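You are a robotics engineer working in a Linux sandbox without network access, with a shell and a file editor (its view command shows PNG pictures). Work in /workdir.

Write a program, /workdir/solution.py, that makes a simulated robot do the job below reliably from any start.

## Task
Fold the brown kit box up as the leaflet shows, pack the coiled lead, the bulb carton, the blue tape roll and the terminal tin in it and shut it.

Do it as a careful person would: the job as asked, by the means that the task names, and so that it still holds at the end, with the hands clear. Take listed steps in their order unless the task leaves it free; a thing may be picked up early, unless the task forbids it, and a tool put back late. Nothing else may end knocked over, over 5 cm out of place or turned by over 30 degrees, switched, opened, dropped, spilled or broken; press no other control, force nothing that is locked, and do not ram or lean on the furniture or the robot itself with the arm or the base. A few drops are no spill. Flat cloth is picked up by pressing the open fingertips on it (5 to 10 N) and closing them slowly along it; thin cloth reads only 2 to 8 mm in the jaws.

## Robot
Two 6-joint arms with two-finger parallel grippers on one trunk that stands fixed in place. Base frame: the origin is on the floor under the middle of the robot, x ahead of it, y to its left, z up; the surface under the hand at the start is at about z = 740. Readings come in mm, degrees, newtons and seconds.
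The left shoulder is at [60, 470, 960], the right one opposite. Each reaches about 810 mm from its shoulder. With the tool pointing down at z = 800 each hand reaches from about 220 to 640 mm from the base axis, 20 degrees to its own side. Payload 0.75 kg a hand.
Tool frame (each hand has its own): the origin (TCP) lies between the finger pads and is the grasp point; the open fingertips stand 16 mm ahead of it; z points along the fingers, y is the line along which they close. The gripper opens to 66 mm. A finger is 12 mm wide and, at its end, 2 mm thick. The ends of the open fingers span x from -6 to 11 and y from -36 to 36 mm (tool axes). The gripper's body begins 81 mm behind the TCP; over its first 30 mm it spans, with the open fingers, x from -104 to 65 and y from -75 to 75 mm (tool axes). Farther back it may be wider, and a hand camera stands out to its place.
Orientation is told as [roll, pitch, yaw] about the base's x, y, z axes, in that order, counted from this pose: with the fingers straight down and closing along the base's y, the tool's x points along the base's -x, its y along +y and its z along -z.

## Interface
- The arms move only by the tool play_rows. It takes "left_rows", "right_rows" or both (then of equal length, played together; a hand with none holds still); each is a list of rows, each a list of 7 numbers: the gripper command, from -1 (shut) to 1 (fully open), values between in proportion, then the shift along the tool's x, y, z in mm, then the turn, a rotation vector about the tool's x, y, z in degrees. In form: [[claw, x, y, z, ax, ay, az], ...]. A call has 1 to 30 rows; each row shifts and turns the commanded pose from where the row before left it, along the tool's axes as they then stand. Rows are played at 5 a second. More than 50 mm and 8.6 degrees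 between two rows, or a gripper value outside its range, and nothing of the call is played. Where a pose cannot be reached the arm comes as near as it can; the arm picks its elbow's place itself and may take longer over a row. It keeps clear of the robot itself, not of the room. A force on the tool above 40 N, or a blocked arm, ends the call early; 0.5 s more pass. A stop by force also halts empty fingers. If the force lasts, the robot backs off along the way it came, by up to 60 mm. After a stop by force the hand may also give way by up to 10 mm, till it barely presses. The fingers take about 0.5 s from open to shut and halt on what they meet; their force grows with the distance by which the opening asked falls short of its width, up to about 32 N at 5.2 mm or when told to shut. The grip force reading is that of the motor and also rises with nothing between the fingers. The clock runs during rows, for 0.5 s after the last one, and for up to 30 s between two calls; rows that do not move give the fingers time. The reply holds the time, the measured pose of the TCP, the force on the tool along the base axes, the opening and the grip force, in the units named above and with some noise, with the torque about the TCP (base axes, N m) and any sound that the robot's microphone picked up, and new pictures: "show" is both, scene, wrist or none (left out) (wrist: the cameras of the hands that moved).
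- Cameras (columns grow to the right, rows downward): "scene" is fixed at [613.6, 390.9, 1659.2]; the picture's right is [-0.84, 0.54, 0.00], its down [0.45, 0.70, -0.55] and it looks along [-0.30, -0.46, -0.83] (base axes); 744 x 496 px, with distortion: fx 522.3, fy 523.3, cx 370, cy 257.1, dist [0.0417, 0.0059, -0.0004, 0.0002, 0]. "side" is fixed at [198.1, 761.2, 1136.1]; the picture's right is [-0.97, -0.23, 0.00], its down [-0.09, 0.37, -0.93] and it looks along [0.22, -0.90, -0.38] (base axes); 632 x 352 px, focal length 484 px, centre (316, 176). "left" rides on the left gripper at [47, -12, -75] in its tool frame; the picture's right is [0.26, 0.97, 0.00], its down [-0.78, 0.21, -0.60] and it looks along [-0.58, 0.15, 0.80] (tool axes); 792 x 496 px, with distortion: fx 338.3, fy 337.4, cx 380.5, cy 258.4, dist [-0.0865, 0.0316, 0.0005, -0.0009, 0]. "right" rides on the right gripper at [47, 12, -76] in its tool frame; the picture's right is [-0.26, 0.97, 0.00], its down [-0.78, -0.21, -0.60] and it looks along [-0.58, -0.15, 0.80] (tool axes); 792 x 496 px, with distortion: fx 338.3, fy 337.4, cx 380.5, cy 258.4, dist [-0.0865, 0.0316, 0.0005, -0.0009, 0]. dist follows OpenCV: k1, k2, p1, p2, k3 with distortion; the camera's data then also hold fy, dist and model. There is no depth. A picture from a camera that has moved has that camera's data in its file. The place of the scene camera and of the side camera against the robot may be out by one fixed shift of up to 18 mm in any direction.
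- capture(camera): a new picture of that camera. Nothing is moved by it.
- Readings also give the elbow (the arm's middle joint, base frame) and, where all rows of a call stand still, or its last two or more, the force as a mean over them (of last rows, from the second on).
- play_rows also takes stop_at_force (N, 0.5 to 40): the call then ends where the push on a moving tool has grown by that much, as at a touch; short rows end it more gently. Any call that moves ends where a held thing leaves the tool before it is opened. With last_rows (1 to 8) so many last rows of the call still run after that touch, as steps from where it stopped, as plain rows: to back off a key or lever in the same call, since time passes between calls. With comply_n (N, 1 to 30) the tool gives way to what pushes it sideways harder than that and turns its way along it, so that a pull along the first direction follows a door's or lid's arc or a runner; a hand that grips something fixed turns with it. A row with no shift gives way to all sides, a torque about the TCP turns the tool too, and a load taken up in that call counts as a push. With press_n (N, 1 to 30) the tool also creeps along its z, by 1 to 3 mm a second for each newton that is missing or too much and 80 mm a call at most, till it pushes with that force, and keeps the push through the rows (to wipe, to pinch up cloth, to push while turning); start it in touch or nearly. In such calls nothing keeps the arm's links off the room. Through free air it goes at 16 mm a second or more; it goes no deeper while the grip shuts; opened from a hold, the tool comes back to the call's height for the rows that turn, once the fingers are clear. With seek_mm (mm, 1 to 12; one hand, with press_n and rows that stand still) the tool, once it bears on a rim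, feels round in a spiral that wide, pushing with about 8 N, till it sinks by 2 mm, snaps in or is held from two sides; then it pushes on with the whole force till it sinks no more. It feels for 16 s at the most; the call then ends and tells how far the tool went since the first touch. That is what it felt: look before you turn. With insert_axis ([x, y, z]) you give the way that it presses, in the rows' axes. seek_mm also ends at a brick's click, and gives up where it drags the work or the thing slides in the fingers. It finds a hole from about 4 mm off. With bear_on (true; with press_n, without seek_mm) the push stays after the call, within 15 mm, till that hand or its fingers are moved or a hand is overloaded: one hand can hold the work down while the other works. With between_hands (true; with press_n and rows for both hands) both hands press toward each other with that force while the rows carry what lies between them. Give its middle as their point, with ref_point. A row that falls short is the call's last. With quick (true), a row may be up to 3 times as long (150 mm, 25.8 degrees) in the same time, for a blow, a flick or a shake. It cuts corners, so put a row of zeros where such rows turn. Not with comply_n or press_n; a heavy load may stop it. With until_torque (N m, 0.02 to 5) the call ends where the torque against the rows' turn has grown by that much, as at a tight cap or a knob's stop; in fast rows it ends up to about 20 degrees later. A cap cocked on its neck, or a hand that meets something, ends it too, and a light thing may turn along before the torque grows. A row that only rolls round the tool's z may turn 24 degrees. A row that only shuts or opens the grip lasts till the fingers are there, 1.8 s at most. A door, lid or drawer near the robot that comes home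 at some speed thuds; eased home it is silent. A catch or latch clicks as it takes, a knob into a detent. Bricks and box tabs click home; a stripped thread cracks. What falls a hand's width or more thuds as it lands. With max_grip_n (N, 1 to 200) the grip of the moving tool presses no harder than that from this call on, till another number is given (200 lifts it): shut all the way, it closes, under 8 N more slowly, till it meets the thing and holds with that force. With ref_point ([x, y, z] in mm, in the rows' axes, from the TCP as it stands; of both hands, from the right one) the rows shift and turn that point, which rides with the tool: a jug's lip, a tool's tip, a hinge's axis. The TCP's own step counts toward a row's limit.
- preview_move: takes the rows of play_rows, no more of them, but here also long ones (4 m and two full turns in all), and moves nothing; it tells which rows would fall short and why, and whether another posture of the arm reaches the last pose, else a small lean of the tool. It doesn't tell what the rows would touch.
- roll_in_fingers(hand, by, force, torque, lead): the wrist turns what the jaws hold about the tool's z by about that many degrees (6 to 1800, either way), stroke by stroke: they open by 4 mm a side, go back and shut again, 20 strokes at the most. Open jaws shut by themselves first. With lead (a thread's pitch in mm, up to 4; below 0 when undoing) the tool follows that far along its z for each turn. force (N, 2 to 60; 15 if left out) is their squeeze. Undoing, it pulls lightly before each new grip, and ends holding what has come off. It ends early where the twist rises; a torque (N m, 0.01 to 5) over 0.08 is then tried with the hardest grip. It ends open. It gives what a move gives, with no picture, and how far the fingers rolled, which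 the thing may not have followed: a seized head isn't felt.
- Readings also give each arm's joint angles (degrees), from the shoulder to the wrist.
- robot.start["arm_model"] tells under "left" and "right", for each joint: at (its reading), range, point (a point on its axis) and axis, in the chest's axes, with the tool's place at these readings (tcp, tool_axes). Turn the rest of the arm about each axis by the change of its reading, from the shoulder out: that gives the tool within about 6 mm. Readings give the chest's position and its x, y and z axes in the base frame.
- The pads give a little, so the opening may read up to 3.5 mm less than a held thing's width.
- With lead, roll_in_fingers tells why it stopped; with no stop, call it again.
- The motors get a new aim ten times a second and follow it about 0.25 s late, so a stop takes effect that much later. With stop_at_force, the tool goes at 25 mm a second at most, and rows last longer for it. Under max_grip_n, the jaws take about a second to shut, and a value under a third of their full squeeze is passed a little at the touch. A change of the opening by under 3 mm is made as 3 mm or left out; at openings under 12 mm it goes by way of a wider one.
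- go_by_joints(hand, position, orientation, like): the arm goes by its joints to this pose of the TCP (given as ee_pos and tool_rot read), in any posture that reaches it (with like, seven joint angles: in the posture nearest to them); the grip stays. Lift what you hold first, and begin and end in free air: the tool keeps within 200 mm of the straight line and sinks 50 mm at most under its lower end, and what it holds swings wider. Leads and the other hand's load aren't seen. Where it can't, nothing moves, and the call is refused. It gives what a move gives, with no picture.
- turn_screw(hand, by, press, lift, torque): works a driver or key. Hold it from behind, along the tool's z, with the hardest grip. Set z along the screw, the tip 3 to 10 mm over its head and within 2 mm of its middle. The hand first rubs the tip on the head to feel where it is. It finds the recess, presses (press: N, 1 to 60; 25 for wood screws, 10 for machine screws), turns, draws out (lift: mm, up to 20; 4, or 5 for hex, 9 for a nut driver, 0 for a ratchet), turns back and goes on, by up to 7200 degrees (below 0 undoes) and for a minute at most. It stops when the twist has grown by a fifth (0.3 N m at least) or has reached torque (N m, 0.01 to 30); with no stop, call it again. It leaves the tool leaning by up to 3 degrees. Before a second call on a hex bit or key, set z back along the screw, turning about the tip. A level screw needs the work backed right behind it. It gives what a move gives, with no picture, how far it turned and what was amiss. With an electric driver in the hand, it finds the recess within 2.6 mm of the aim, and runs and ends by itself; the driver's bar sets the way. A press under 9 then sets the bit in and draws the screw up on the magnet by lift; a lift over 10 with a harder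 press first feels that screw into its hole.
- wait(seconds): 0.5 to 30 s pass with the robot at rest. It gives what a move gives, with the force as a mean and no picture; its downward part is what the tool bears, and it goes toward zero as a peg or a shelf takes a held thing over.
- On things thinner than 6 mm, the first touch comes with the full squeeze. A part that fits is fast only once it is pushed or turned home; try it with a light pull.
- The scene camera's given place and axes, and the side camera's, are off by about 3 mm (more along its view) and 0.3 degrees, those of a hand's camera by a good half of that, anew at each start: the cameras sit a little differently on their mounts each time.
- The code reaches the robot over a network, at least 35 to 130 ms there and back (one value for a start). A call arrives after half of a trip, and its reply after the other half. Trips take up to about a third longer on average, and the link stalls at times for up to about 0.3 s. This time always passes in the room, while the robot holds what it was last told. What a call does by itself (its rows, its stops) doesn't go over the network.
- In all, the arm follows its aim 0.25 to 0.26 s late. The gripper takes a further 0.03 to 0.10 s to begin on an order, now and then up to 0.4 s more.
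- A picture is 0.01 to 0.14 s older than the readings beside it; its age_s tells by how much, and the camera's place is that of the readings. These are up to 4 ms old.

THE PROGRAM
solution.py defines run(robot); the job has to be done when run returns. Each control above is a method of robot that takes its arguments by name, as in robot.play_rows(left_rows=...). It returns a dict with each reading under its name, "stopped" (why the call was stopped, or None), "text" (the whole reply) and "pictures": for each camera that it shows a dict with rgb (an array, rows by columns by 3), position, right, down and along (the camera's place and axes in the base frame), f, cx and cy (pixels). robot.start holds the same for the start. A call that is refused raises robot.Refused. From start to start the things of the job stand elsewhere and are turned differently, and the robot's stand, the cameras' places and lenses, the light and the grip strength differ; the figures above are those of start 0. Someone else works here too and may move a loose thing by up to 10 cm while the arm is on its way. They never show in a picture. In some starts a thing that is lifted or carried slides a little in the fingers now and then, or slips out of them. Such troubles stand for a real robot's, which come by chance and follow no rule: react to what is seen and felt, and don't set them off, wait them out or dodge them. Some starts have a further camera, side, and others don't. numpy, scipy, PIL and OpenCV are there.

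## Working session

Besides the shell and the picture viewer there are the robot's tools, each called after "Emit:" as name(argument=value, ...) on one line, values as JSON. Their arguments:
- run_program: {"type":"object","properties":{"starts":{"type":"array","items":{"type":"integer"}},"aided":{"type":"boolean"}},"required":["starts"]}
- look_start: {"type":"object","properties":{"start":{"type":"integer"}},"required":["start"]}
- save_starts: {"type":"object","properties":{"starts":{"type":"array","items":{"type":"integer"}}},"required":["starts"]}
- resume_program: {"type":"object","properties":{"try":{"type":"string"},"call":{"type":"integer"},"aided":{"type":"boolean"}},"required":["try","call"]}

Start 0 reads:
time_s: 0.0
left_ee_pos: [336.9, 104.9, 1024.6]
left_tool_rot: [0.8, 0.5, -0.1]
left_contact_force: [-0.5, 0.6, 0.4]
left_moment: [-0.01, -0.03, 0.01]
left_gripper_width: 66.0
left_finger_force: 0.0
left_joint angles: [52.9, 20.7, 0.0, 68.4, 0.0, 91.9, 52.7]
left_elbow: [157.9, 341.0, 1220.0]
right_ee_pos: [366.1, -200.5, 1039.4]
right_tool_rot: [-0.5, 0.6, 0.4]
right_contact_force: [0.4, 0.1, -1.3]
right_moment: [0.01, 0.0, 0.01]
right_gripper_width: 66.0
right_finger_force: 0.1
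right_joint angles: [41.3, 10.0, 0.0, 81.2, 0.0, 89.7, 40.9]
right_elbow: [143.1, -396.9, 1244.9]
chest position: [0.1, -0.1, 960.0]
chest axes: [[1.0, 0.0004, 0.0], [-0.0004, 1.0, 0.0], [0.0, 0.0, 1.0]]
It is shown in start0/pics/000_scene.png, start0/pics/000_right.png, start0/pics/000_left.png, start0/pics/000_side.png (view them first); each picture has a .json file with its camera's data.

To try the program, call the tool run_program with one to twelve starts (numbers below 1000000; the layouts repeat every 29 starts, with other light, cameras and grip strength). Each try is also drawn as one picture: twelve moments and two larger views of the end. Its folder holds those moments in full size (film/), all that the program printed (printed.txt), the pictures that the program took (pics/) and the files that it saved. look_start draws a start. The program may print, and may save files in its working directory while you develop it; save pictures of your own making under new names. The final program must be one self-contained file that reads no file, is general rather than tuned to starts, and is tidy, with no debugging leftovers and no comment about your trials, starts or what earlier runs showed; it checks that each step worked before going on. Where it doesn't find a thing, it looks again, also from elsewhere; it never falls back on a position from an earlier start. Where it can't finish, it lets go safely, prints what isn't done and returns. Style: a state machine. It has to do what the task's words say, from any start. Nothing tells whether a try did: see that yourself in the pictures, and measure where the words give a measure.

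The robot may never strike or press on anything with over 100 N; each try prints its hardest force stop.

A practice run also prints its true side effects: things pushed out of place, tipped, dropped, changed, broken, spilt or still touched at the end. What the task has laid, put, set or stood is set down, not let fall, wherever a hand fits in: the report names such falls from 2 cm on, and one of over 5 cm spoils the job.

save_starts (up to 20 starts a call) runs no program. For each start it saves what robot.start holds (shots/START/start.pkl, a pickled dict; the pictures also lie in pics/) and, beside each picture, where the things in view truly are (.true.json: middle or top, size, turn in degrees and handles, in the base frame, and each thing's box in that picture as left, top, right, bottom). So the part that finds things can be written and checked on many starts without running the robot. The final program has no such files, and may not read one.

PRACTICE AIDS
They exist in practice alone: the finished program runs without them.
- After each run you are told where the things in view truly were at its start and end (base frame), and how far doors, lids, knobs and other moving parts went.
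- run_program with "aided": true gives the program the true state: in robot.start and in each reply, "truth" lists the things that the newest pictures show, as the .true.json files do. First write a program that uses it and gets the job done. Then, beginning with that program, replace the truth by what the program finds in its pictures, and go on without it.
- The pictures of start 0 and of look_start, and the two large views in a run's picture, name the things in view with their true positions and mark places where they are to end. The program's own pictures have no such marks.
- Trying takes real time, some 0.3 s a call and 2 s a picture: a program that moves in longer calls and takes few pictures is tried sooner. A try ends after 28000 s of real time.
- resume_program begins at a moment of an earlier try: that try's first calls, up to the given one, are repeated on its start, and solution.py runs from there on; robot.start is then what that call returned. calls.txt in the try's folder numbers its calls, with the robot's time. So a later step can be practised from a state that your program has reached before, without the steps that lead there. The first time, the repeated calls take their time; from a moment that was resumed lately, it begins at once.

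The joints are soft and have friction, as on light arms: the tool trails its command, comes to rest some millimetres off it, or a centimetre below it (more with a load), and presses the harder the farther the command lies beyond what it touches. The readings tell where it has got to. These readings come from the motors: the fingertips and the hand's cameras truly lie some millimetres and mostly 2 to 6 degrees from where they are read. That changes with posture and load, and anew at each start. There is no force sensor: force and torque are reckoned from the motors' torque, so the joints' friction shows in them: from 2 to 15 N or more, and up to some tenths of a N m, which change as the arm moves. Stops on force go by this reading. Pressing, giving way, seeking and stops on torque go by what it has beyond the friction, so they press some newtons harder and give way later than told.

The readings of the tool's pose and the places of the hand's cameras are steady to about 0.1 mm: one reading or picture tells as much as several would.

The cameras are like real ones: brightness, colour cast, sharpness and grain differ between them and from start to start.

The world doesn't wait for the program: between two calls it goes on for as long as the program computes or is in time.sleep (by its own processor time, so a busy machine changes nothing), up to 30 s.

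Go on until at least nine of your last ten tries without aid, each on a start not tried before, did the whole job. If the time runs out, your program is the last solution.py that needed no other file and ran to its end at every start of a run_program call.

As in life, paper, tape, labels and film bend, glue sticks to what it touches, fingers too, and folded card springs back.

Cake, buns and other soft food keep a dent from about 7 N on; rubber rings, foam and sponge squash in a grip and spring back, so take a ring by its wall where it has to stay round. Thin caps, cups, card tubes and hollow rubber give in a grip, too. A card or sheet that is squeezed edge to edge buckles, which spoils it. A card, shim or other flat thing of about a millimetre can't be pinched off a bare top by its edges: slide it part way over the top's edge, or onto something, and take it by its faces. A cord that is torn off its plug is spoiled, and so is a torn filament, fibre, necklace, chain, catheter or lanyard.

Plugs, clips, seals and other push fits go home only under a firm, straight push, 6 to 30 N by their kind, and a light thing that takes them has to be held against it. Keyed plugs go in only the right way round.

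```bash
cd /workdir; ls -laR . | head -60; nproc; free -g; python3 -c "import numpy, scipy, cv2, PIL; print(numpy.__version__, scipy.__version__, cv2.__version__, PIL.__version__)"; python3 --version
```

```text
.:
total 16
drwxr-xr-x  4 agent agent 4096 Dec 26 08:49 .
drwxr-xr-x 22 root  root  4096 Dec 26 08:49 ..
drwxr-xr-x  2 agent agent 4096 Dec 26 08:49 pics
drwxr-xr-x  3 agent agent 4096 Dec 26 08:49 start0

./pics:
total 8
drwxr-xr-x 2 agent agent 4096 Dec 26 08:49 .
drwxr-xr-x 4 agent agent 4096 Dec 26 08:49 ..

./start0:
total 12
drwxr-xr-x 3 agent agent 4096 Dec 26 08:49 .
drwxr-xr-x 4 agent agent 4096 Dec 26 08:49 ..
drwxr-xr-x 2 agent agent 4096 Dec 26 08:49 pics

./start0/pics:
total 2012
drwxr-xr-x 2 agent agent   4096 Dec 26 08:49 .
drwxr-xr-x 3 agent agent   4096 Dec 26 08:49 ..
-rw-r--r-- 1 agent agent    272 Jan  1  1970 000_left.json
-rw-r--r-- 1 agent agent 534376 Jan  1  1970 000_left.png
-rw-r--r-- 1 agent agent    276 Jan  1  1970 000_right.json
-rw-r--r-- 1 agent agent 596560 Jan  1  1970 000_right.png
-rw-r--r-- 1 agent agent    274 Jan  1  1970 000_scene.json
-rw-r--r-- 1 agent agent 546398 Jan  1  1970 000_scene.png
-rw-r--r-- 1 agent agent    197 Jan  1  1970 000_side.json
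-rw-r--r-- 1 agent agent 349608 Jan  1  1970 000_side.png
2
               total        used        free      shared  buff/cache   available
Mem:               3           0           3           0           0           3
Swap:              0           0           0
2.3.5 1.16.1 4.12.0 12.3.0
Python 3.13.15
```

View /workdir/start0/pics/000_scene.png

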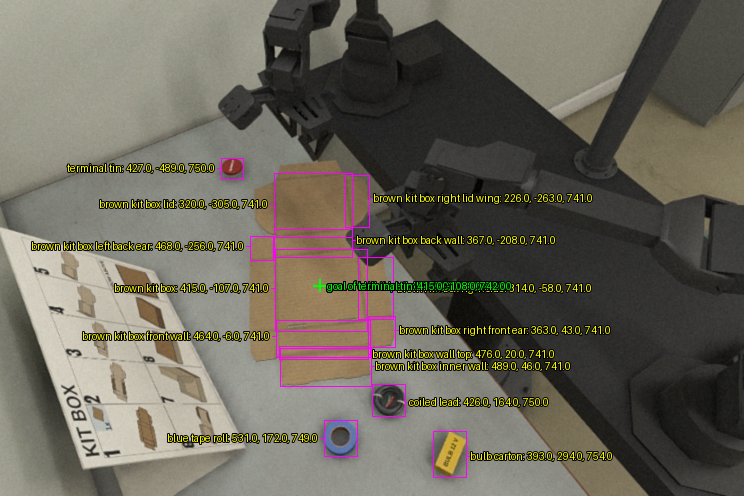

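View /workdir/start0/pics/000_right.png

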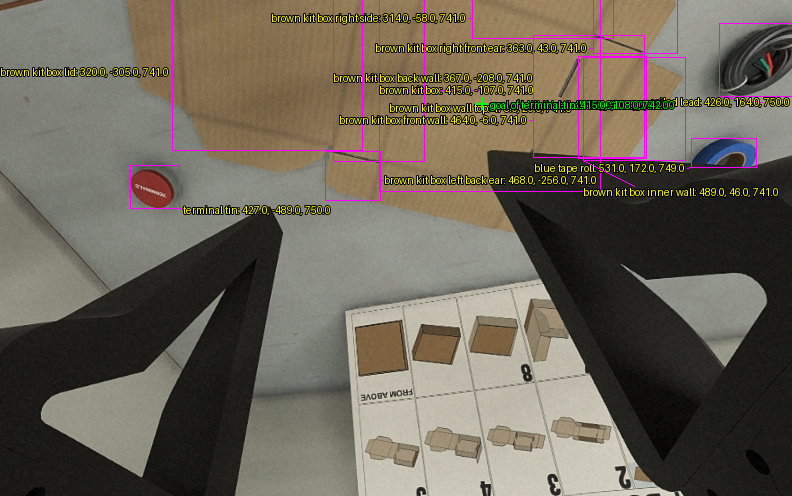

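View /workdir/start0/pics/000_left.png

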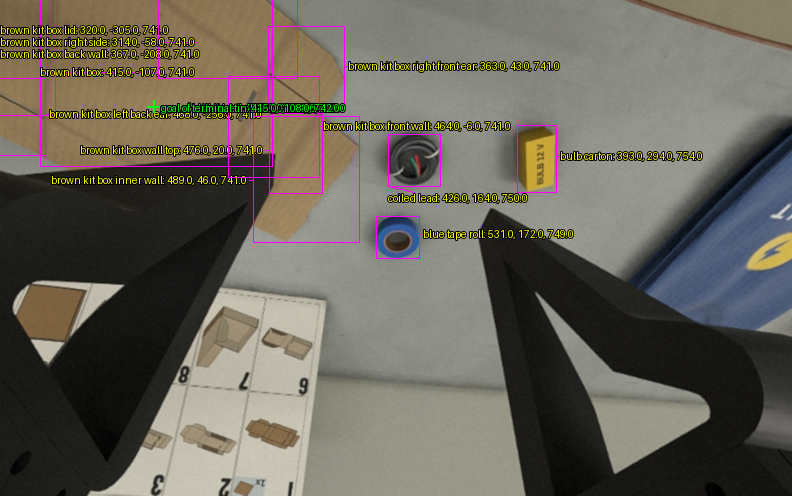

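View /workdir/start0/pics/000_side.png

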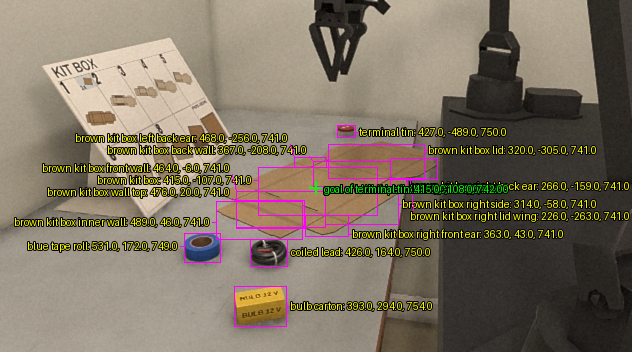

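Emit:
save_starts(starts=[0,1,2,3,4,5,6,7,8,9,10,11,12,13,14,15,16,17,18,19])

```text
shots/0: start.pkl, pics/000_scene.true.json, pics/000_right.true.json, pics/000_left.true.json, pics/000_side.true.json
shots/1: start.pkl, pics/000_scene.true.json, pics/000_right.true.json, pics/000_left.true.json, pics/000_side.true.json
shots/2: start.pkl, pics/000_scene.true.json, pics/000_right.true.json, pics/000_left.true.json, pics/000_side.true.json
shots/3: start.pkl, pics/000_scene.true.json, pics/000_right.true.json, pics/000_left.true.json, pics/000_side.true.json
shots/4: start.pkl, pics/000_scene.true.json, pics/000_right.true.json, pics/000_left.true.json, pics/000_side.true.json
shots/5: start.pkl, pics/000_scene.true.json, pics/000_right.true.json, pics/000_left.true.json, pics/000_side.true.json
shots/6: start.pkl, pics/000_scene.true.json, pics/000_right.true.json, pics/000_left.true.json, pics/000_side.true.json
shots/7: start.pkl, pics/000_scene.true.json, pics/000_right.true.json, pics/000_left.true.json, pics/000_side.true.json
shots/8: start.pkl, pics/000_scene.true.json, pics/000_right.true.json, pics/000_left.true.json, pics/000_side.true.json
shots/9: start.pkl, pics/000_scene.true.json, pics/000_right.true.json, pics/000_left.true.json, pics/000_side.true.json
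shots/10: start.pkl, pics/000_scene.true.json, pics/000_right.true.json, pics/000_left.true.json, pics/000_side.true.json
shots/11: start.pkl, pics/000_scene.true.json, pics/000_right.true.json, pics/000_left.true.json, pics/000_side.true.json
shots/12: start.pkl, pics/000_scene.true.json, pics/000_right.true.json, pics/000_left.true.json, pics/000_side.true.json
shots/13: start.pkl, pics/000_scene.true.json, pics/000_right.true.json, pics/000_left.true.json, pics/000_side.true.json
shots/14: start.pkl, pics/000_scene.true.json, pics/000_right.true.json, pics/000_left.true.json, pics/000_side.true.json
shots/15: start.pkl, pics/000_scene.true.json, pics/000_right.true.json, pics/000_left.true.json, pics/000_side.true.json
shots/16: start.pkl, pics/000_scene.true.json, pics/000_right.true.json, pics/000_left.true.json, pics/000_side.true.json
shots/17: start.pkl, pics/000_scene.true.json, pics/000_right.true.json, pics/000_left.true.json, pics/000_side.true.json
shots/18: start.pkl, pics/000_scene.true.json, pics/000_right.true.json, pics/000_left.true.json, pics/000_side.true.json
shots/19: start.pkl, pics/000_scene.true.json, pics/000_right.true.json, pics/000_left.true.json, pics/000_side.true.json
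```

```bash
cd /workdir; cat start0/pics/*.json; ls -R shots | head -40; cat shots/0/pics/*scene*.true.json
```

```text
{"position": [291.0, 91.0, 1099.5], "right": [-0.2543, 0.967, 0.0156], "down": [0.7825, 0.1962, 0.591], "along": [0.5684, 0.1625, -0.8066], "f": 338.3, "cx": 380.5, "cy": 258.4, "fy": 337.4, "dist": [-0.0865, 0.0316, 0.0005, -0.0009, 0], "model": "radial", "age_s": 0.048}{"position": [318.4, -188.1, 1114.9], "right": [0.2491, 0.9684, -0.012], "down": [0.7845, -0.1945, 0.5889], "along": [0.568, -0.1561, -0.8081], "f": 338.3, "cx": 380.5, "cy": 258.4, "fy": 337.4, "dist": [-0.0865, 0.0316, 0.0005, -0.0009, 0], "model": "radial", "age_s": 0.042}{"position": [613.6, 390.9, 1659.2], "right": [-0.8402, 0.5423, 0.0], "down": [0.4527, 0.7013, -0.5506], "along": [-0.2986, -0.4626, -0.8347], "f": 522.3, "cx": 370.0, "cy": 257.1, "fy": 523.3, "dist": [0.0417, 0.0059, -0.0004, 0.0002, 0], "model": "radial", "age_s": 0.024}{"position": [198.1, 761.2, 1136.1], "right": [-0.9721, -0.2345, 0.0], "down": [-0.0882, 0.3654, -0.9267], "along": [0.2173, -0.9008, -0.3759], "f": 483.6, "cx": 316.0, "cy": 176.0, "age_s": 0.034}shots:
0
1
10
11
12
13
14
15
16
17
18
19
2
3
4
5
6
7
8
9

shots/0:
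pics
start.pkl

shots/0/pics:
000_left.json
000_left.png
000_left.true.json
000_right.json
000_right.png
000_right.true.json
000_scene.json
000_scene.png
000_scene.true.json
000_side.json
000_side.png
000_side.true.json

{"time_s": 0.0, "things": [{"name": "brown kit box", "centre": [415.0, -107.0, 741.0], "size": [172.0, 171.0, 2.0], "yaw": 154.0, "tilt": 0, "foot_top_z": [740.0, 742.0], "box": [275, 249, 367, 331]}, {"name": "coiled lead", "centre": [426.0, 164.0, 750.0], "size": [57.0, 54.0, 21.0], "yaw": -48.0, "tilt": 0, "foot_top_z": [740.0, 761.0], "box": [372, 384, 405, 416]}, {"name": "brown kit box inside", "top": [415.0, -108.0, 742.0], "size": [146.0, 136.0], "yaw": 154.0}, {"name": "bulb carton", "centre": [393.0, 294.0, 754.0], "size": [60.0, 30.0, 28.0], "yaw": -151.0, "tilt": 0, "foot_top_z": [740.0, 768.0], "box": [433, 431, 466, 477]}, {"name": "blue tape roll", "centre": [531.0, 172.0, 749.0], "size": [54.0, 54.0, 19.0], "yaw": 97.0, "tilt": 0, "foot_top_z": [740.0, 759.0], "box": [324, 420, 357, 456]}, {"name": "terminal tin", "centre": [427.0, -489.0, 750.0], "size": [48.0, 48.0, 21.0], "yaw": -125.0, "tilt": 0, "foot_top_z": [740.0, 761.0], "box": [221, 158, 243, 179]}, {"name": "brown kit box right front ear", "centre": [363.0, 43.0, 741.0], "handles": [[376.0, 61.0, 741.0]], "moves": "turns", "axis": [0.9, -0.43, 0.0], "pivot": [349.0, 17.0, 741.0], "now": -0.0, "shut_open": [90.0, 0.0], "box": [368, 316, 395, 347]}, {"name": "brown kit box back wall", "centre": [367.0, -208.0, 741.0], "moves": "turns", "axis": [-0.9, 0.43, 0.0], "pivot": [378.0, -184.0, 741.0], "now": -0.0, "shut_open": [90.0, 0.0], "box": [274, 229, 352, 257]}, {"name": "brown kit box right back ear", "centre": [266.0, -159.0, 741.0], "handles": [[260.0, -180.0, 741.0]], "moves":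 "turns", "axis": [-0.9, 0.43, 0.0], "pivot": [278.0, -132.0, 741.0], "now": 0.0, "shut_open": [90.0, 0.0]}, {"name": "brown kit box lid", "centre": [320.0, -305.0, 741.0], "moves": "turns", "axis": [-0.9, 0.43, 0.0], "pivot": [356.0, -231.0, 741.0], "now": -0.0, "shut_open": [90.0, 0.0], "box": [274, 173, 352, 237]}, {"name": "brown kit box left back ear", "centre": [468.0, -256.0, 741.0], "handles": [[449.0, -271.0, 741.0]], "moves": "turns", "axis": [-0.9, 0.43, 0.0], "pivot": [482.0, -230.0, 741.0], "now": 0.0, "shut_open": [90.0, 0.0], "box": [250, 236, 273, 260]}, {"name": "brown kit box right side", "centre": [314.0, -58.0, 741.0], "moves": "turns", "axis": [0.43, 0.9, 0.0], "pivot": [338.0, -70.0, 741.0], "now": 0.0, "shut_open": [90.0, 0.0], "box": [358, 257, 393, 319]}, {"name": "brown kit box wall top", "centre": [476.0, 20.0, 741.0], "moves": "turns", "axis": [0.9, -0.43, 0.0], "pivot": [475.0, 18.0, 741.0], "now": -0.0, "shut_open": [90.0, 0.0], "box": [279, 346, 368, 359]}, {"name": "brown kit box inner wall", "centre": [489.0, 46.0, 741.0], "handles": [[497.0, 62.0, 741.0]], "moves": "turns", "axis": [0.9, -0.43, 0.0], "pivot": [478.0, 23.0, 741.0], "now": -0.0, "shut_open": [90.0, 0.0], "box": [280, 348, 371, 386]}, {"name": "brown kit box front wall", "centre": [464.0, -6.0, 741.0], "moves": "turns", "axis": [0.9, -0.43, 0.0], "pivot": [452.0, -30.0, 741.0], "now": -0.0, "shut_open": [90.0, 0.0], "box": [276, 320, 370, 357]}, {"name": "brown kit box right lid wing", "centre": [226.0, -263.0, 741.0], "handles": [[206.0, -268.0, 741.0]], "moves": "turns", "axis": [0.43, 0.9, 0.0], "pivot": [246.0, -269.0, 741.0], "now": 0.0, "shut_open": [90.0, 0.0], "box": [345, 175, 369, 227]}]}
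```

```bash
cd /workdir; mkdir -p work; cat > work/sheet.py <<'E'
import cv2, numpy as np, sys
def sheet(files, out, cols, scale=1.0, labels=None):
    ims=[cv2.imread(f) if isinstance(f,str) else f for f in files]
    h=max(i.shape[0] for i in ims); w=max(i.shape[1] for i in ims)
    h=int(h*scale); w=int(w*scale)
    rows=(len(ims)+cols-1)//cols
    S=np.zeros((rows*h,cols*w,3),np.uint8)
    for k,i in enumerate(ims):
        i=cv2.resize(i,None,fx=scale,fy=scale,interpolation=cv2.INTER_AREA if scale<1 else cv2.INTER_CUBIC)[:h,:w]
        i=np.ascontiguousarray(i)
        cv2.putText(i,str(labels[k] if labels else k),(5,20),0,0.6,(0,255,255),2)
        S[k//cols*h:k//cols*h+i.shape[0],k%cols*w:k%cols*w+i.shape[1]]=i
    cv2.imwrite(out,S)
E
python3 - <<'E'
import sys; sys.path.insert(0,'work')
from sheet import sheet
sheet([f'shots/{i}/pics/000_scene.png' for i in range(12)],'work/s.png',3,0.85)
import pickle
d=pickle.load(open('shots/0/start.pkl','rb'))
for k,v in d.items():
    if k!='pictures': print(k, v)
import json
for i in range(20):
    th={}
    for c in ['scene','left','right','side']:
        for t in json.load(open(f'shots/{i}/pics/000_{c}.true.json'))['things']: th[t['name']]=t
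    print(i, [(n[:8],th[n].get('centre',th[n].get('top')),th[n]['size'],th[n]['yaw']) for n in ['brown kit box inside','coiled lead','bulb carton','blue tape roll','terminal tin'] if n in th])
print(set(th))
E
```

```text
stopped None
text time_s: 0.0
left_ee_pos: [336.9, 104.9, 1024.6]
left_tool_rot: [0.8, 0.5, -0.1]
left_contact_force: [-0.5, 0.6, 0.4]
left_moment: [-0.01, -0.03, 0.01]
left_gripper_width: 66.0
left_finger_force: 0.0
left_joint angles: [52.9, 20.7, 0.0, 68.4, 0.0, 91.9, 52.7]
left_elbow: [157.9, 341.0, 1220.0]
right_ee_pos: [366.1, -200.5, 1039.4]
right_tool_rot: [-0.5, 0.6, 0.4]
right_contact_force: [0.4, 0.1, -1.3]
right_moment: [0.01, 0.0, 0.01]
right_gripper_width: 66.0
right_finger_force: 0.1
right_joint angles: [41.3, 10.0, 0.0, 81.2, 0.0, 89.7, 40.9]
right_elbow: [143.1, -396.9, 1244.9]
chest position: [0.1, -0.1, 960.0]
chest axes: [[1.0, 0.0004, 0.0], [-0.0004, 1.0, 0.0], [0.0, 0.0, 1.0]]
time_s 0.0
left_ee_pos [336.9, 104.9, 1024.6]
left_tool_rot [0.8, 0.5, -0.1]
left_contact_force [-0.5, 0.6, 0.4]
left_moment [-0.01, -0.03, 0.01]
left_gripper_width 66.0
left_finger_force 0.0
left_joint angles [52.9, 20.7, 0.0, 68.4, 0.0, 91.9, 52.7]
left_elbow [157.9, 341.0, 1220.0]
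right_ee_pos [366.1, -200.5, 1039.4]
right_tool_rot [-0.5, 0.6, 0.4]
right_contact_force [0.4, 0.1, -1.3]
right_moment [0.01, 0.0, 0.01]
right_gripper_width 66.0
right_finger_force 0.1
right_joint angles [41.3, 10.0, 0.0, 81.2, 0.0, 89.7, 40.9]
right_elbow [143.1, -396.9, 1244.9]
chest position [0.1, -0.1, 960.0]
chest axes [[1.0, 0.0004, 0.0], [-0.0004, 1.0, 0.0], [0.0, 0.0, 1.0]]
arm_model {'left': {'at': [52.86, 20.71, 0.0, 68.38, -0.03, 91.85, 52.66], 'range': [[-175.0, 175.0], [-104.0, 70.0], [0.0, 0.0], [2.0, 178.0], [-175.0, 175.0], [-105.0, 126.0], [-175.0, 175.0]], 'point': [[60.0, 470.0, -48.1], [60.0, 470.0, 0.0], [60.0, 470.0, 0.0], [157.7, 341.0, 259.6], [278.4, 181.6, 262.7], [338.8, 101.9, 264.3], [337.8, 103.3, 159.6]], 'axis': [[0.0, 0.0, -1.0], [0.7971, 0.6038, 0.0], [0.0, 0.0, 0.0], [0.7971, 0.6038, 0.0], [-0.6037, 0.797, -0.0159], [0.7971, 0.6038, 0.0005], [0.0095, -0.0134, 0.9999]], 'slides': [False, False, False, False, False, False, False], 'tcp': [337.0, 104.6, 64.6], 'tool_axes': [[-1.0, 0.0025, 0.0088], [0.0026, 0.9999, 0.0134], [-0.0087, 0.0134, -0.9999]]}, 'right': {'at': [41.34, 9.95, 0.0, 81.2, 0.04, 89.67, 40.94], 'range': [[-175.0, 175.0], [-104.0, 70.0], [0.0, 0.0], [2.0, 178.0], [-175.0, 175.0], [-105.0, 126.0], [-175.0, 175.0]], 'point': [[60.0, -470.0, -48.0], [60.0, -470.0, 0.0], [60.0, -470.0, 0.0], [143.0, -397.0, 285.2], [293.1, -264.9, 281.2], [368.2, -198.9, 279.2], [367.0, -199.8, 174.4]], 'axis': [[0.0, 0.0, 1.0], [-0.6606, 0.7508, 0.0], [0.0, 0.0, 0.0], [-0.6606, 0.7508, 0.0], [0.7506, 0.6604, -0.0201], [-0.6605, 0.7508, 0.0006], [-0.0112, -0.009, -0.9999]], 'slides': [False, False, False, False, False, False, False], 'tcp': [366.0, -200.7, 79.4], 'tool_axes': [[-0.9999, -0.0062, 0.0104], [-0.0063, 0.9999, -0.0089], [-0.0104,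 -0.009, -0.9999]]}}
0 [('brown ki', [415.0, -108.0, 742.0], [146.0, 136.0], 154.0), ('coiled l', [426.0, 164.0, 750.0], [57.0, 54.0, 21.0], -48.0), ('bulb car', [393.0, 294.0, 754.0], [60.0, 30.0, 28.0], -151.0), ('blue tap', [531.0, 172.0, 749.0], [54.0, 54.0, 19.0], 97.0), ('terminal', [427.0, -489.0, 750.0], [48.0, 48.0, 21.0], -125.0)]
1 [('brown ki', [471.0, -15.0, 742.0], [146.0, 136.0], 171.0), ('coiled l', [480.0, 296.0, 750.0], [57.0, 54.0, 21.0], -117.0), ('bulb car', [702.0, 255.0, 754.0], [60.0, 30.0, 28.0], 148.0), ('blue tap', [596.0, 219.0, 749.0], [54.0, 54.0, 19.0], -6.0), ('terminal', [361.0, -446.0, 750.0], [48.0, 48.0, 21.0], -57.0)]
2 [('brown ki', [471.0, -2.0, 742.0], [146.0, 136.0], -170.0), ('coiled l', [353.0, 231.0, 750.0], [57.0, 54.0, 21.0], 61.0), ('bulb car', [546.0, 299.0, 754.0], [60.0, 30.0, 28.0], 90.0), ('blue tap', [651.0, 183.0, 749.0], [54.0, 54.0, 19.0], -3.0), ('terminal', [384.0, -410.0, 750.0], [48.0, 48.0, 21.0], 160.0)]
3 [('brown ki', [456.0, -154.0, 742.0], [146.0, 136.0], 161.0), ('coiled l', [378.0, 222.0, 750.0], [57.0, 54.0, 21.0], 139.0), ('bulb car', [564.0, 108.0, 754.0], [60.0, 30.0, 28.0], 42.0), ('blue tap', [567.0, 266.0, 749.0], [54.0, 54.0, 19.0], 17.0), ('terminal', [412.0, -578.0, 750.0], [48.0, 48.0, 21.0], 66.0)]
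4 [('brown ki', [440.0, -20.0, 742.0], [146.0, 136.0], -154.0), ('coiled l', [308.0, 256.0, 750.0], [57.0, 54.0, 21.0], -167.0), ('bulb car', [440.0, 376.0, 754.0], [60.0, 30.0, 28.0], 66.0), ('blue tap', [447.0, 253.0, 749.0], [54.0, 54.0, 19.0], -61.0), ('terminal', [448.0, -512.0, 750.0], [48.0, 48.0, 21.0], 6.0)]
5 [('brown ki', [413.0, 8.0, 742.0], [146.0, 136.0], 179.0), ('coiled l', [277.0, 240.0, 750.0], [57.0, 54.0, 21.0], 178.0), ('bulb car', [526.0, 295.0, 754.0], [60.0, 30.0, 28.0], -119.0), ('blue tap', [604.0, 184.0, 749.0], [54.0, 54.0, 19.0], 116.0), ('terminal', [328.0, -432.0, 750.0], [48.0, 48.0, 21.0], 172.0)]
6 [('brown ki', [389.0, -34.0, 742.0], [146.0, 136.0], 168.0), ('coiled l', [360.0, 330.0, 750.0], [57.0, 54.0, 21.0], -69.0), ('bulb car', [621.0, 232.0, 754.0], [60.0, 30.0, 28.0], -60.0), ('blue tap', [591.0, 149.0, 749.0], [54.0, 54.0, 19.0], -4.0), ('terminal', [387.0, -462.0, 750.0], [48.0, 48.0, 21.0], 150.0)]
7 [('brown ki', [467.0, -10.0, 742.0], [146.0, 136.0], 166.0), ('coiled l', [319.0, 206.0, 750.0], [57.0, 54.0, 21.0], -110.0), ('bulb car', [545.0, 248.0, 754.0], [60.0, 30.0, 28.0], -24.0), ('blue tap', [642.0, 240.0, 749.0], [54.0, 54.0, 19.0], 16.0), ('terminal', [501.0, -427.0, 750.0], [48.0, 48.0, 21.0], -54.0)]
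8 [('brown ki', [402.0, -37.0, 742.0], [146.0, 136.0], 166.0), ('coiled l', [288.0, 217.0, 750.0], [57.0, 54.0, 21.0], 61.0), ('bulb car', [420.0, 303.0, 754.0], [60.0, 30.0, 28.0], 98.0), ('blue tap', [636.0, 148.0, 749.0], [54.0, 54.0, 19.0], 147.0), ('terminal', [367.0, -503.0, 750.0], [48.0, 48.0, 21.0], -155.0)]
9 [('brown ki', [467.0, -100.0, 742.0], [146.0, 136.0], 177.0), ('coiled l', [320.0, 284.0, 750.0], [57.0, 54.0, 21.0], -162.0), ('bulb car', [655.0, 202.0, 754.0], [60.0, 30.0, 28.0], -172.0), ('blue tap', [424.0, 294.0, 749.0], [54.0, 54.0, 19.0], 99.0), ('terminal', [449.0, -506.0, 750.0], [48.0, 48.0, 21.0], -154.0)]
10 [('brown ki', [427.0, -62.0, 742.0], [146.0, 136.0], 176.0), ('coiled l', [399.0, 213.0, 750.0], [57.0, 54.0, 21.0], -59.0), ('bulb car', [580.0, 147.0, 754.0], [60.0, 30.0, 28.0], -100.0), ('blue tap', [526.0, 322.0, 749.0], [54.0, 54.0, 19.0], -30.0), ('terminal', [455.0, -482.0, 750.0], [48.0, 48.0, 21.0], -160.0)]
11 [('brown ki', [391.0, 39.0, 742.0], [146.0, 136.0], -174.0), ('coiled l', [418.0, 363.0, 750.0], [57.0, 54.0, 21.0], -22.0), ('bulb car', [340.0, 286.0, 754.0], [60.0, 30.0, 28.0], -111.0), ('blue tap', [592.0, 235.0, 749.0], [54.0, 54.0, 19.0], 169.0), ('terminal', [502.0, -399.0, 750.0], [48.0, 48.0, 21.0], -176.0)]
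12 [('brown ki', [450.0, -7.0, 742.0], [146.0, 136.0], 175.0), ('coiled l', [327.0, 243.0, 750.0], [57.0, 54.0, 21.0], 127.0), ('bulb car', [474.0, 239.0, 754.0], [60.0, 30.0, 28.0], -19.0), ('blue tap', [606.0, 195.0, 749.0], [54.0, 54.0, 19.0], 130.0), ('terminal', [329.0, -427.0, 750.0], [48.0, 48.0, 21.0], -106.0)]
13 [('brown ki', [368.0, -24.0, 742.0], [146.0, 136.0], 164.0), ('coiled l', [321.0, 221.0, 750.0], [57.0, 54.0, 21.0], -133.0), ('bulb car', [486.0, 324.0, 754.0], [60.0, 30.0, 28.0], -127.0), ('blue tap', [628.0, 218.0, 749.0], [54.0, 54.0, 19.0], 144.0), ('terminal', [506.0, -420.0, 750.0], [48.0, 48.0, 21.0], -24.0)]
14 [('brown ki', [448.0, -133.0, 742.0], [146.0, 136.0], 159.0), ('coiled l', [426.0, 118.0, 750.0], [57.0, 54.0, 21.0], 132.0), ('bulb car', [449.0, 233.0, 754.0], [60.0, 30.0, 28.0], -30.0), ('blue tap', [529.0, 129.0, 749.0], [54.0, 54.0, 19.0], -43.0), ('terminal', [507.0, -481.0, 750.0], [48.0, 48.0, 21.0], -83.0)]
15 [('brown ki', [383.0, -13.0, 742.0], [146.0, 136.0], 169.0), ('coiled l', [551.0, 376.0, 750.0], [57.0, 54.0, 21.0], 84.0), ('bulb car', [313.0, 242.0, 754.0], [60.0, 30.0, 28.0], 90.0), ('blue tap', [596.0, 213.0, 749.0], [54.0, 54.0, 19.0], 92.0), ('terminal', [476.0, -437.0, 750.0], [48.0, 48.0, 21.0], 94.0)]
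16 [('brown ki', [448.0, -7.0, 742.0], [146.0, 136.0], -179.0), ('coiled l', [466.0, 267.0, 750.0], [57.0, 54.0, 21.0], 85.0), ('bulb car', [504.0, 346.0, 754.0], [60.0, 30.0, 28.0], -127.0), ('blue tap', [577.0, 241.0, 749.0], [54.0, 54.0, 19.0], -103.0), ('terminal', [408.0, -443.0, 750.0], [48.0, 48.0, 21.0], 11.0)]
17 [('brown ki', [382.0, -100.0, 742.0], [146.0, 136.0], 146.0), ('coiled l', [309.0, 297.0, 750.0], [57.0, 54.0, 21.0], 98.0), ('bulb car', [491.0, 178.0, 754.0], [60.0, 30.0, 28.0], -74.0), ('blue tap', [367.0, 155.0, 749.0], [54.0, 54.0, 19.0], -64.0), ('terminal', [400.0, -496.0, 750.0], [48.0, 48.0, 21.0], 86.0)]
18 [('brown ki', [446.0, -154.0, 742.0], [146.0, 136.0], 12.0), ('coiled l', [467.0, 327.0, 750.0], [57.0, 54.0, 21.0], 56.0), ('bulb car', [351.0, 255.0, 754.0], [60.0, 30.0, 28.0], -172.0), ('blue tap', [604.0, 241.0, 749.0], [54.0, 54.0, 19.0], 159.0), ('terminal', [322.0, -500.0, 750.0], [48.0, 48.0, 21.0], -69.0)]
19 [('brown ki', [398.0, -223.0, 742.0], [146.0, 136.0], -20.0), ('coiled l', [504.0, 192.0, 750.0], [57.0, 54.0, 21.0], -33.0), ('bulb car', [616.0, 38.0, 754.0], [60.0, 30.0, 28.0], -150.0), ('blue tap', [507.0, 364.0, 749.0], [54.0, 54.0, 19.0], 113.0), ('terminal', [316.0, -484.0, 750.0], [48.0, 48.0, 21.0], 153.0)]
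{'brown kit box back wall', 'brown kit box left side', 'brown kit box wall top', 'terminal tin', 'brown kit box left back ear', 'brown kit box', 'brown kit box left front ear', 'brown kit box front wall', 'brown kit box right side', 'folded blue t-shirt', 'brown kit box left lid wing', 'blue tape roll', 'bulb carton', 'coiled lead', 'brown kit box inside'}
```

View /workdir/work/s.png

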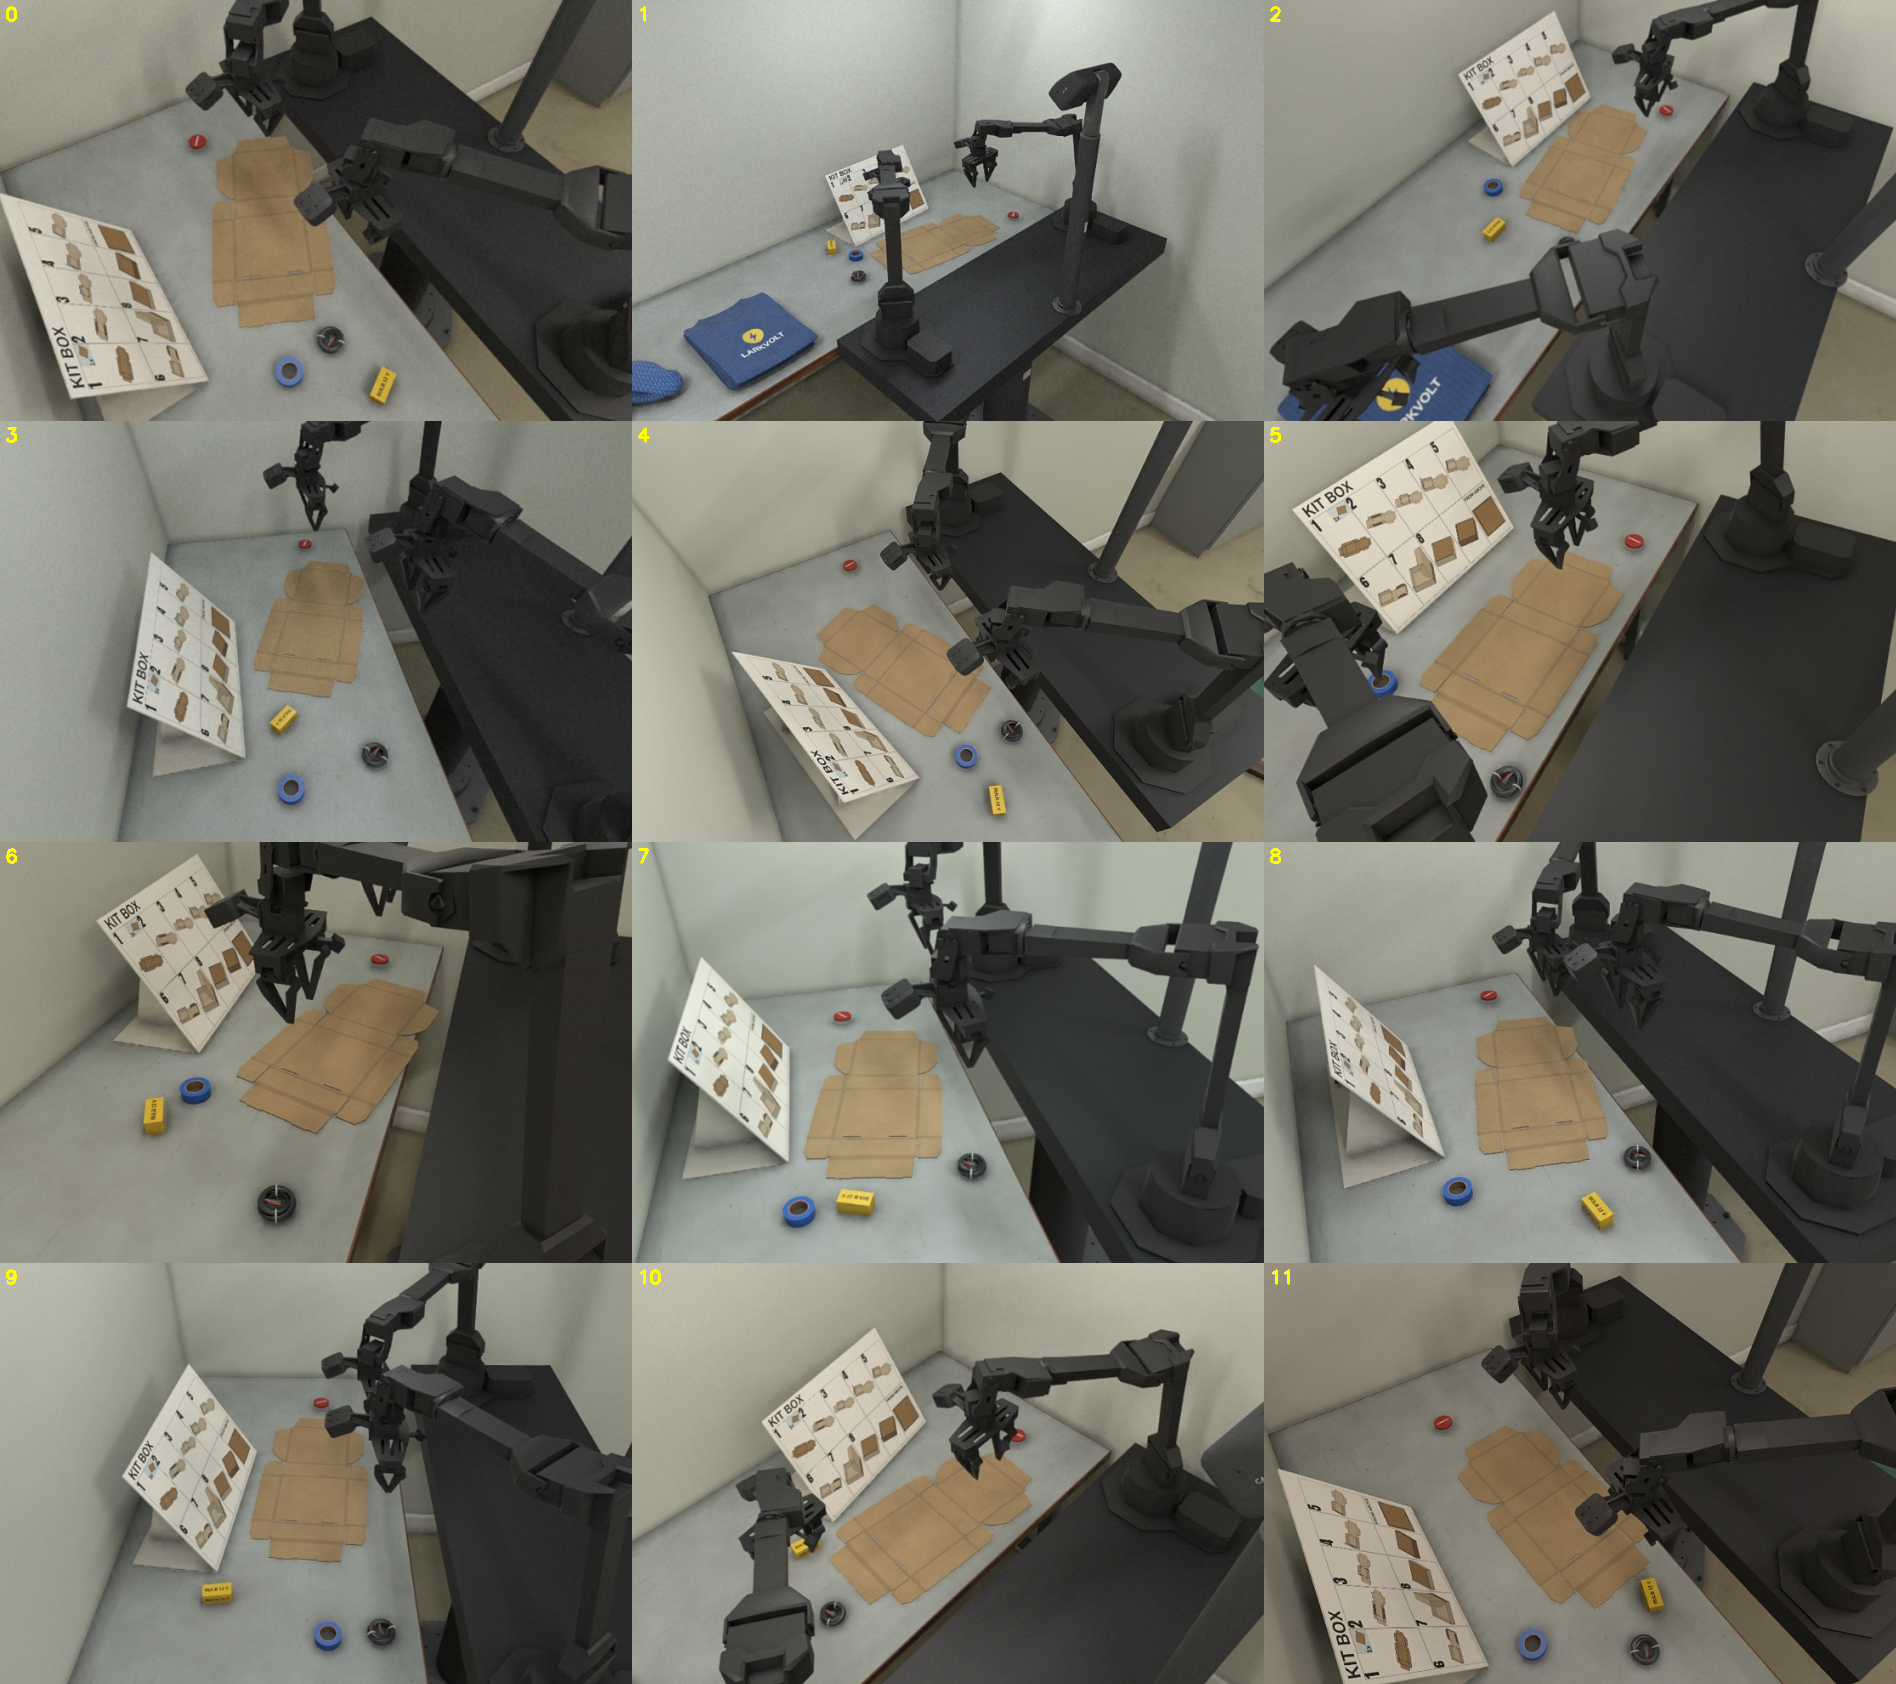

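Emit:
save_starts(starts=[20,21,22,23,24,25,26,27,28,29,30,31,47,48])

```text
shots/20: start.pkl, pics/000_scene.true.json, pics/000_right.true.json, pics/000_left.true.json, pics/000_side.true.json
shots/21: start.pkl, pics/000_scene.true.json, pics/000_right.true.json, pics/000_left.true.json, pics/000_side.true.json
shots/22: start.pkl, pics/000_scene.true.json, pics/000_right.true.json, pics/000_left.true.json, pics/000_side.true.json
shots/23: start.pkl, pics/000_scene.true.json, pics/000_right.true.json, pics/000_left.true.json, pics/000_side.true.json
shots/24: start.pkl, pics/000_scene.true.json, pics/000_right.true.json, pics/000_left.true.json, pics/000_side.true.json
shots/25: start.pkl, pics/000_scene.true.json, pics/000_right.true.json, pics/000_left.true.json, pics/000_side.true.json
shots/26: start.pkl, pics/000_scene.true.json, pics/000_right.true.json, pics/000_left.true.json, pics/000_side.true.json
shots/27: start.pkl, pics/000_scene.true.json, pics/000_right.true.json, pics/000_left.true.json, pics/000_side.true.json
shots/28: start.pkl, pics/000_scene.true.json, pics/000_right.true.json, pics/000_left.true.json, pics/000_side.true.json
shots/29: start.pkl, pics/000_scene.true.json, pics/000_right.true.json, pics/000_left.true.json, pics/000_side.true.json
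shots/30: start.pkl, pics/000_scene.true.json, pics/000_right.true.json, pics/000_left.true.json, pics/000_side.true.json
shots/31: start.pkl, pics/000_scene.true.json, pics/000_right.true.json, pics/000_left.true.json, pics/000_side.true.json
shots/47: start.pkl, pics/000_scene.true.json, pics/000_right.true.json, pics/000_left.true.json, pics/000_side.true.json
shots/48: start.pkl, pics/000_scene.true.json, pics/000_right.true.json, pics/000_left.true.json, pics/000_side.true.json
```

```bash
cd /workdir; python3 - <<'E'
import sys; sys.path.insert(0,'work')
from sheet import sheet
import json,glob
L=list(range(12,32))
sheet([f'shots/{i}/pics/000_scene.png' for i in L],'work/s.png',4,0.66,L)
allth={}
for i in list(range(32))+[47,48]:
    th={}
    for f in glob.glob(f'shots/{i}/pics/000_*.true.json'):
        for t in json.load(open(f))['things']: th[t['name']]=t; allth[t['name']]=1
    print(i, len(glob.glob(f'shots/{i}/pics/000_*.true.json')), [(n[:4],th[n].get('centre',th[n].get('top'))[:2],th[n]['yaw']) for n in ['brown kit box inside','coiled lead','bulb carton','blue tape roll','terminal tin'] if n in th])
print(list(allth))
E
```

```text
0 4 [('brow', [415.0, -108.0], 154.0), ('coil', [426.0, 164.0], -48.0), ('bulb', [393.0, 294.0], -151.0), ('blue', [531.0, 172.0], 97.0), ('term', [427.0, -489.0], -125.0)]
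1 4 [('brow', [471.0, -15.0], 171.0), ('coil', [480.0, 296.0], -117.0), ('bulb', [702.0, 255.0], 148.0), ('blue', [596.0, 219.0], -6.0), ('term', [361.0, -446.0], -57.0)]
2 4 [('brow', [471.0, -2.0], -170.0), ('coil', [353.0, 231.0], 61.0), ('bulb', [546.0, 299.0], 90.0), ('blue', [651.0, 183.0], -3.0), ('term', [384.0, -410.0], 160.0)]
3 4 [('brow', [456.0, -154.0], 161.0), ('coil', [378.0, 222.0], 139.0), ('bulb', [564.0, 108.0], 42.0), ('blue', [567.0, 266.0], 17.0), ('term', [412.0, -578.0], 66.0)]
4 4 [('brow', [440.0, -20.0], -154.0), ('coil', [308.0, 256.0], -167.0), ('bulb', [440.0, 376.0], 66.0), ('blue', [447.0, 253.0], -61.0), ('term', [448.0, -512.0], 6.0)]
5 4 [('brow', [413.0, 8.0], 179.0), ('coil', [277.0, 240.0], 178.0), ('bulb', [526.0, 295.0], -119.0), ('blue', [604.0, 184.0], 116.0), ('term', [328.0, -432.0], 172.0)]
6 4 [('brow', [389.0, -34.0], 168.0), ('coil', [360.0, 330.0], -69.0), ('bulb', [621.0, 232.0], -60.0), ('blue', [591.0, 149.0], -4.0), ('term', [387.0, -462.0], 150.0)]
7 4 [('brow', [467.0, -10.0], 166.0), ('coil', [319.0, 206.0], -110.0), ('bulb', [545.0, 248.0], -24.0), ('blue', [642.0, 240.0], 16.0), ('term', [501.0, -427.0], -54.0)]
8 4 [('brow', [402.0, -37.0], 166.0), ('coil', [288.0, 217.0], 61.0), ('bulb', [420.0, 303.0], 98.0), ('blue', [636.0, 148.0], 147.0), ('term', [367.0, -503.0], -155.0)]
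9 4 [('brow', [467.0, -100.0], 177.0), ('coil', [320.0, 284.0], -162.0), ('bulb', [655.0, 202.0], -172.0), ('blue', [424.0, 294.0], 99.0), ('term', [449.0, -506.0], -154.0)]
10 4 [('brow', [427.0, -62.0], 176.0), ('coil', [399.0, 213.0], -59.0), ('bulb', [580.0, 147.0], -100.0), ('blue', [526.0, 322.0], -30.0), ('term', [455.0, -482.0], -160.0)]
11 4 [('brow', [391.0, 39.0], -174.0), ('coil', [418.0, 363.0], -22.0), ('bulb', [340.0, 286.0], -111.0), ('blue', [592.0, 235.0], 169.0), ('term', [502.0, -399.0], -176.0)]
12 4 [('brow', [450.0, -7.0], 175.0), ('coil', [327.0, 243.0], 127.0), ('bulb', [474.0, 239.0], -19.0), ('blue', [606.0, 195.0], 130.0), ('term', [329.0, -427.0], -106.0)]
13 4 [('brow', [368.0, -24.0], 164.0), ('coil', [321.0, 221.0], -133.0), ('bulb', [486.0, 324.0], -127.0), ('blue', [628.0, 218.0], 144.0), ('term', [506.0, -420.0], -24.0)]
14 4 [('brow', [448.0, -133.0], 159.0), ('coil', [426.0, 118.0], 132.0), ('bulb', [449.0, 233.0], -30.0), ('blue', [529.0, 129.0], -43.0), ('term', [507.0, -481.0], -83.0)]
15 4 [('brow', [383.0, -13.0], 169.0), ('coil', [551.0, 376.0], 84.0), ('bulb', [313.0, 242.0], 90.0), ('blue', [596.0, 213.0], 92.0), ('term', [476.0, -437.0], 94.0)]
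16 4 [('brow', [448.0, -7.0], -179.0), ('coil', [466.0, 267.0], 85.0), ('bulb', [504.0, 346.0], -127.0), ('blue', [577.0, 241.0], -103.0), ('term', [408.0, -443.0], 11.0)]
17 4 [('brow', [382.0, -100.0], 146.0), ('coil', [309.0, 297.0], 98.0), ('bulb', [491.0, 178.0], -74.0), ('blue', [367.0, 155.0], -64.0), ('term', [400.0, -496.0], 86.0)]
18 4 [('brow', [446.0, -154.0], 12.0), ('coil', [467.0, 327.0], 56.0), ('bulb', [351.0, 255.0], -172.0), ('blue', [604.0, 241.0], 159.0), ('term', [322.0, -500.0], -69.0)]
19 4 [('brow', [398.0, -223.0], -20.0), ('coil', [504.0, 192.0], -33.0), ('bulb', [616.0, 38.0], -150.0), ('blue', [507.0, 364.0], 113.0), ('term', [316.0, -484.0], 153.0)]
20 4 [('brow', [425.0, -38.0], 143.0), ('coil', [514.0, 244.0], -168.0), ('bulb', [407.0, 293.0], 169.0), ('blue', [617.0, 151.0], 164.0), ('term', [478.0, -381.0], 1.0)]
21 4 [('brow', [365.0, 7.0], -169.0), ('coil', [344.0, 283.0], 60.0), ('bulb', [594.0, 205.0], -104.0), ('blue', [495.0, 251.0], -101.0), ('term', [457.0, -405.0], -28.0)]
22 4 [('brow', [466.0, -32.0], 171.0), ('coil', [386.0, 258.0], 6.0), ('bulb', [474.0, 226.0], -90.0), ('blue', [533.0, 283.0], -2.0), ('term', [377.0, -528.0], -81.0)]
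23 4 [('brow', [409.0, 1.0], 159.0), ('coil', [363.0, 328.0], 68.0), ('bulb', [501.0, 242.0], -65.0), ('blue', [669.0, 251.0], -18.0), ('term', [467.0, -440.0], -131.0)]
24 4 [('brow', [432.0, -53.0], 173.0), ('coil', [551.0, 259.0], -21.0), ('bulb', [468.0, 216.0], 120.0), ('blue', [344.0, 300.0], -144.0), ('term', [589.0, -418.0], -132.0)]
25 4 [('brow', [411.0, 11.0], -163.0), ('coil', [420.0, 309.0], -102.0), ('bulb', [659.0, 188.0], -6.0), ('blue', [519.0, 298.0], 34.0), ('term', [347.0, -386.0], 18.0)]
26 4 [('brow', [430.0, -125.0], -166.0), ('coil', [351.0, 131.0], -130.0), ('bulb', [347.0, 244.0], 178.0), ('blue', [523.0, 167.0], 29.0), ('term', [480.0, -555.0], 143.0)]
27 4 [('brow', [383.0, -103.0], 8.0), ('coil', [469.0, 347.0], -74.0), ('bulb', [470.0, 258.0], 1.0), ('blue', [638.0, 272.0], -9.0), ('term', [344.0, -518.0], -129.0)]
28 4 [('brow', [476.0, -34.0], 178.0), ('coil', [406.0, 234.0], 59.0), ('bulb', [517.0, 368.0], -83.0), ('blue', [528.0, 222.0], -41.0), ('term', [602.0, -460.0], -84.0)]
29 4 [('brow', [415.0, -108.0], 154.0), ('coil', [426.0, 164.0], -48.0), ('bulb', [393.0, 294.0], -151.0), ('blue', [531.0, 172.0], 97.0), ('term', [427.0, -489.0], -125.0)]
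30 4 [('brow', [471.0, -15.0], 171.0), ('coil', [480.0, 296.0], -117.0), ('bulb', [702.0, 255.0], 148.0), ('blue', [596.0, 219.0], -6.0), ('term', [361.0, -446.0], -57.0)]
31 4 [('brow', [471.0, -2.0], -170.0), ('coil', [353.0, 231.0], 61.0), ('bulb', [546.0, 299.0], 90.0), ('blue', [651.0, 183.0], -3.0), ('term', [384.0, -410.0], 160.0)]
47 4 [('brow', [446.0, -154.0], 12.0), ('coil', [467.0, 327.0], 56.0), ('bulb', [351.0, 255.0], -172.0), ('blue', [604.0, 241.0], 159.0), ('term', [322.0, -500.0], -69.0)]
48 4 [('brow', [398.0, -223.0], -20.0), ('coil', [504.0, 192.0], -33.0), ('bulb', [616.0, 38.0], -150.0), ('blue', [507.0, 365.0], 113.0), ('term', [316.0, -484.0], 153.0)]
['brown kit box', 'coiled lead', 'brown kit box inside', 'bulb carton', 'blue tape roll', 'terminal tin', 'brown kit box right front ear', 'brown kit box back wall', 'brown kit box right back ear', 'brown kit box lid', 'brown kit box left back ear', 'brown kit box right side', 'brown kit box wall top', 'brown kit box inner wall', 'brown kit box front wall', 'brown kit box right lid wing', 'brown kit box left front ear', 'folded blue t-shirt', 'brown kit box lid flap', 'brown kit box left lid wing', 'brown kit box left side']
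```

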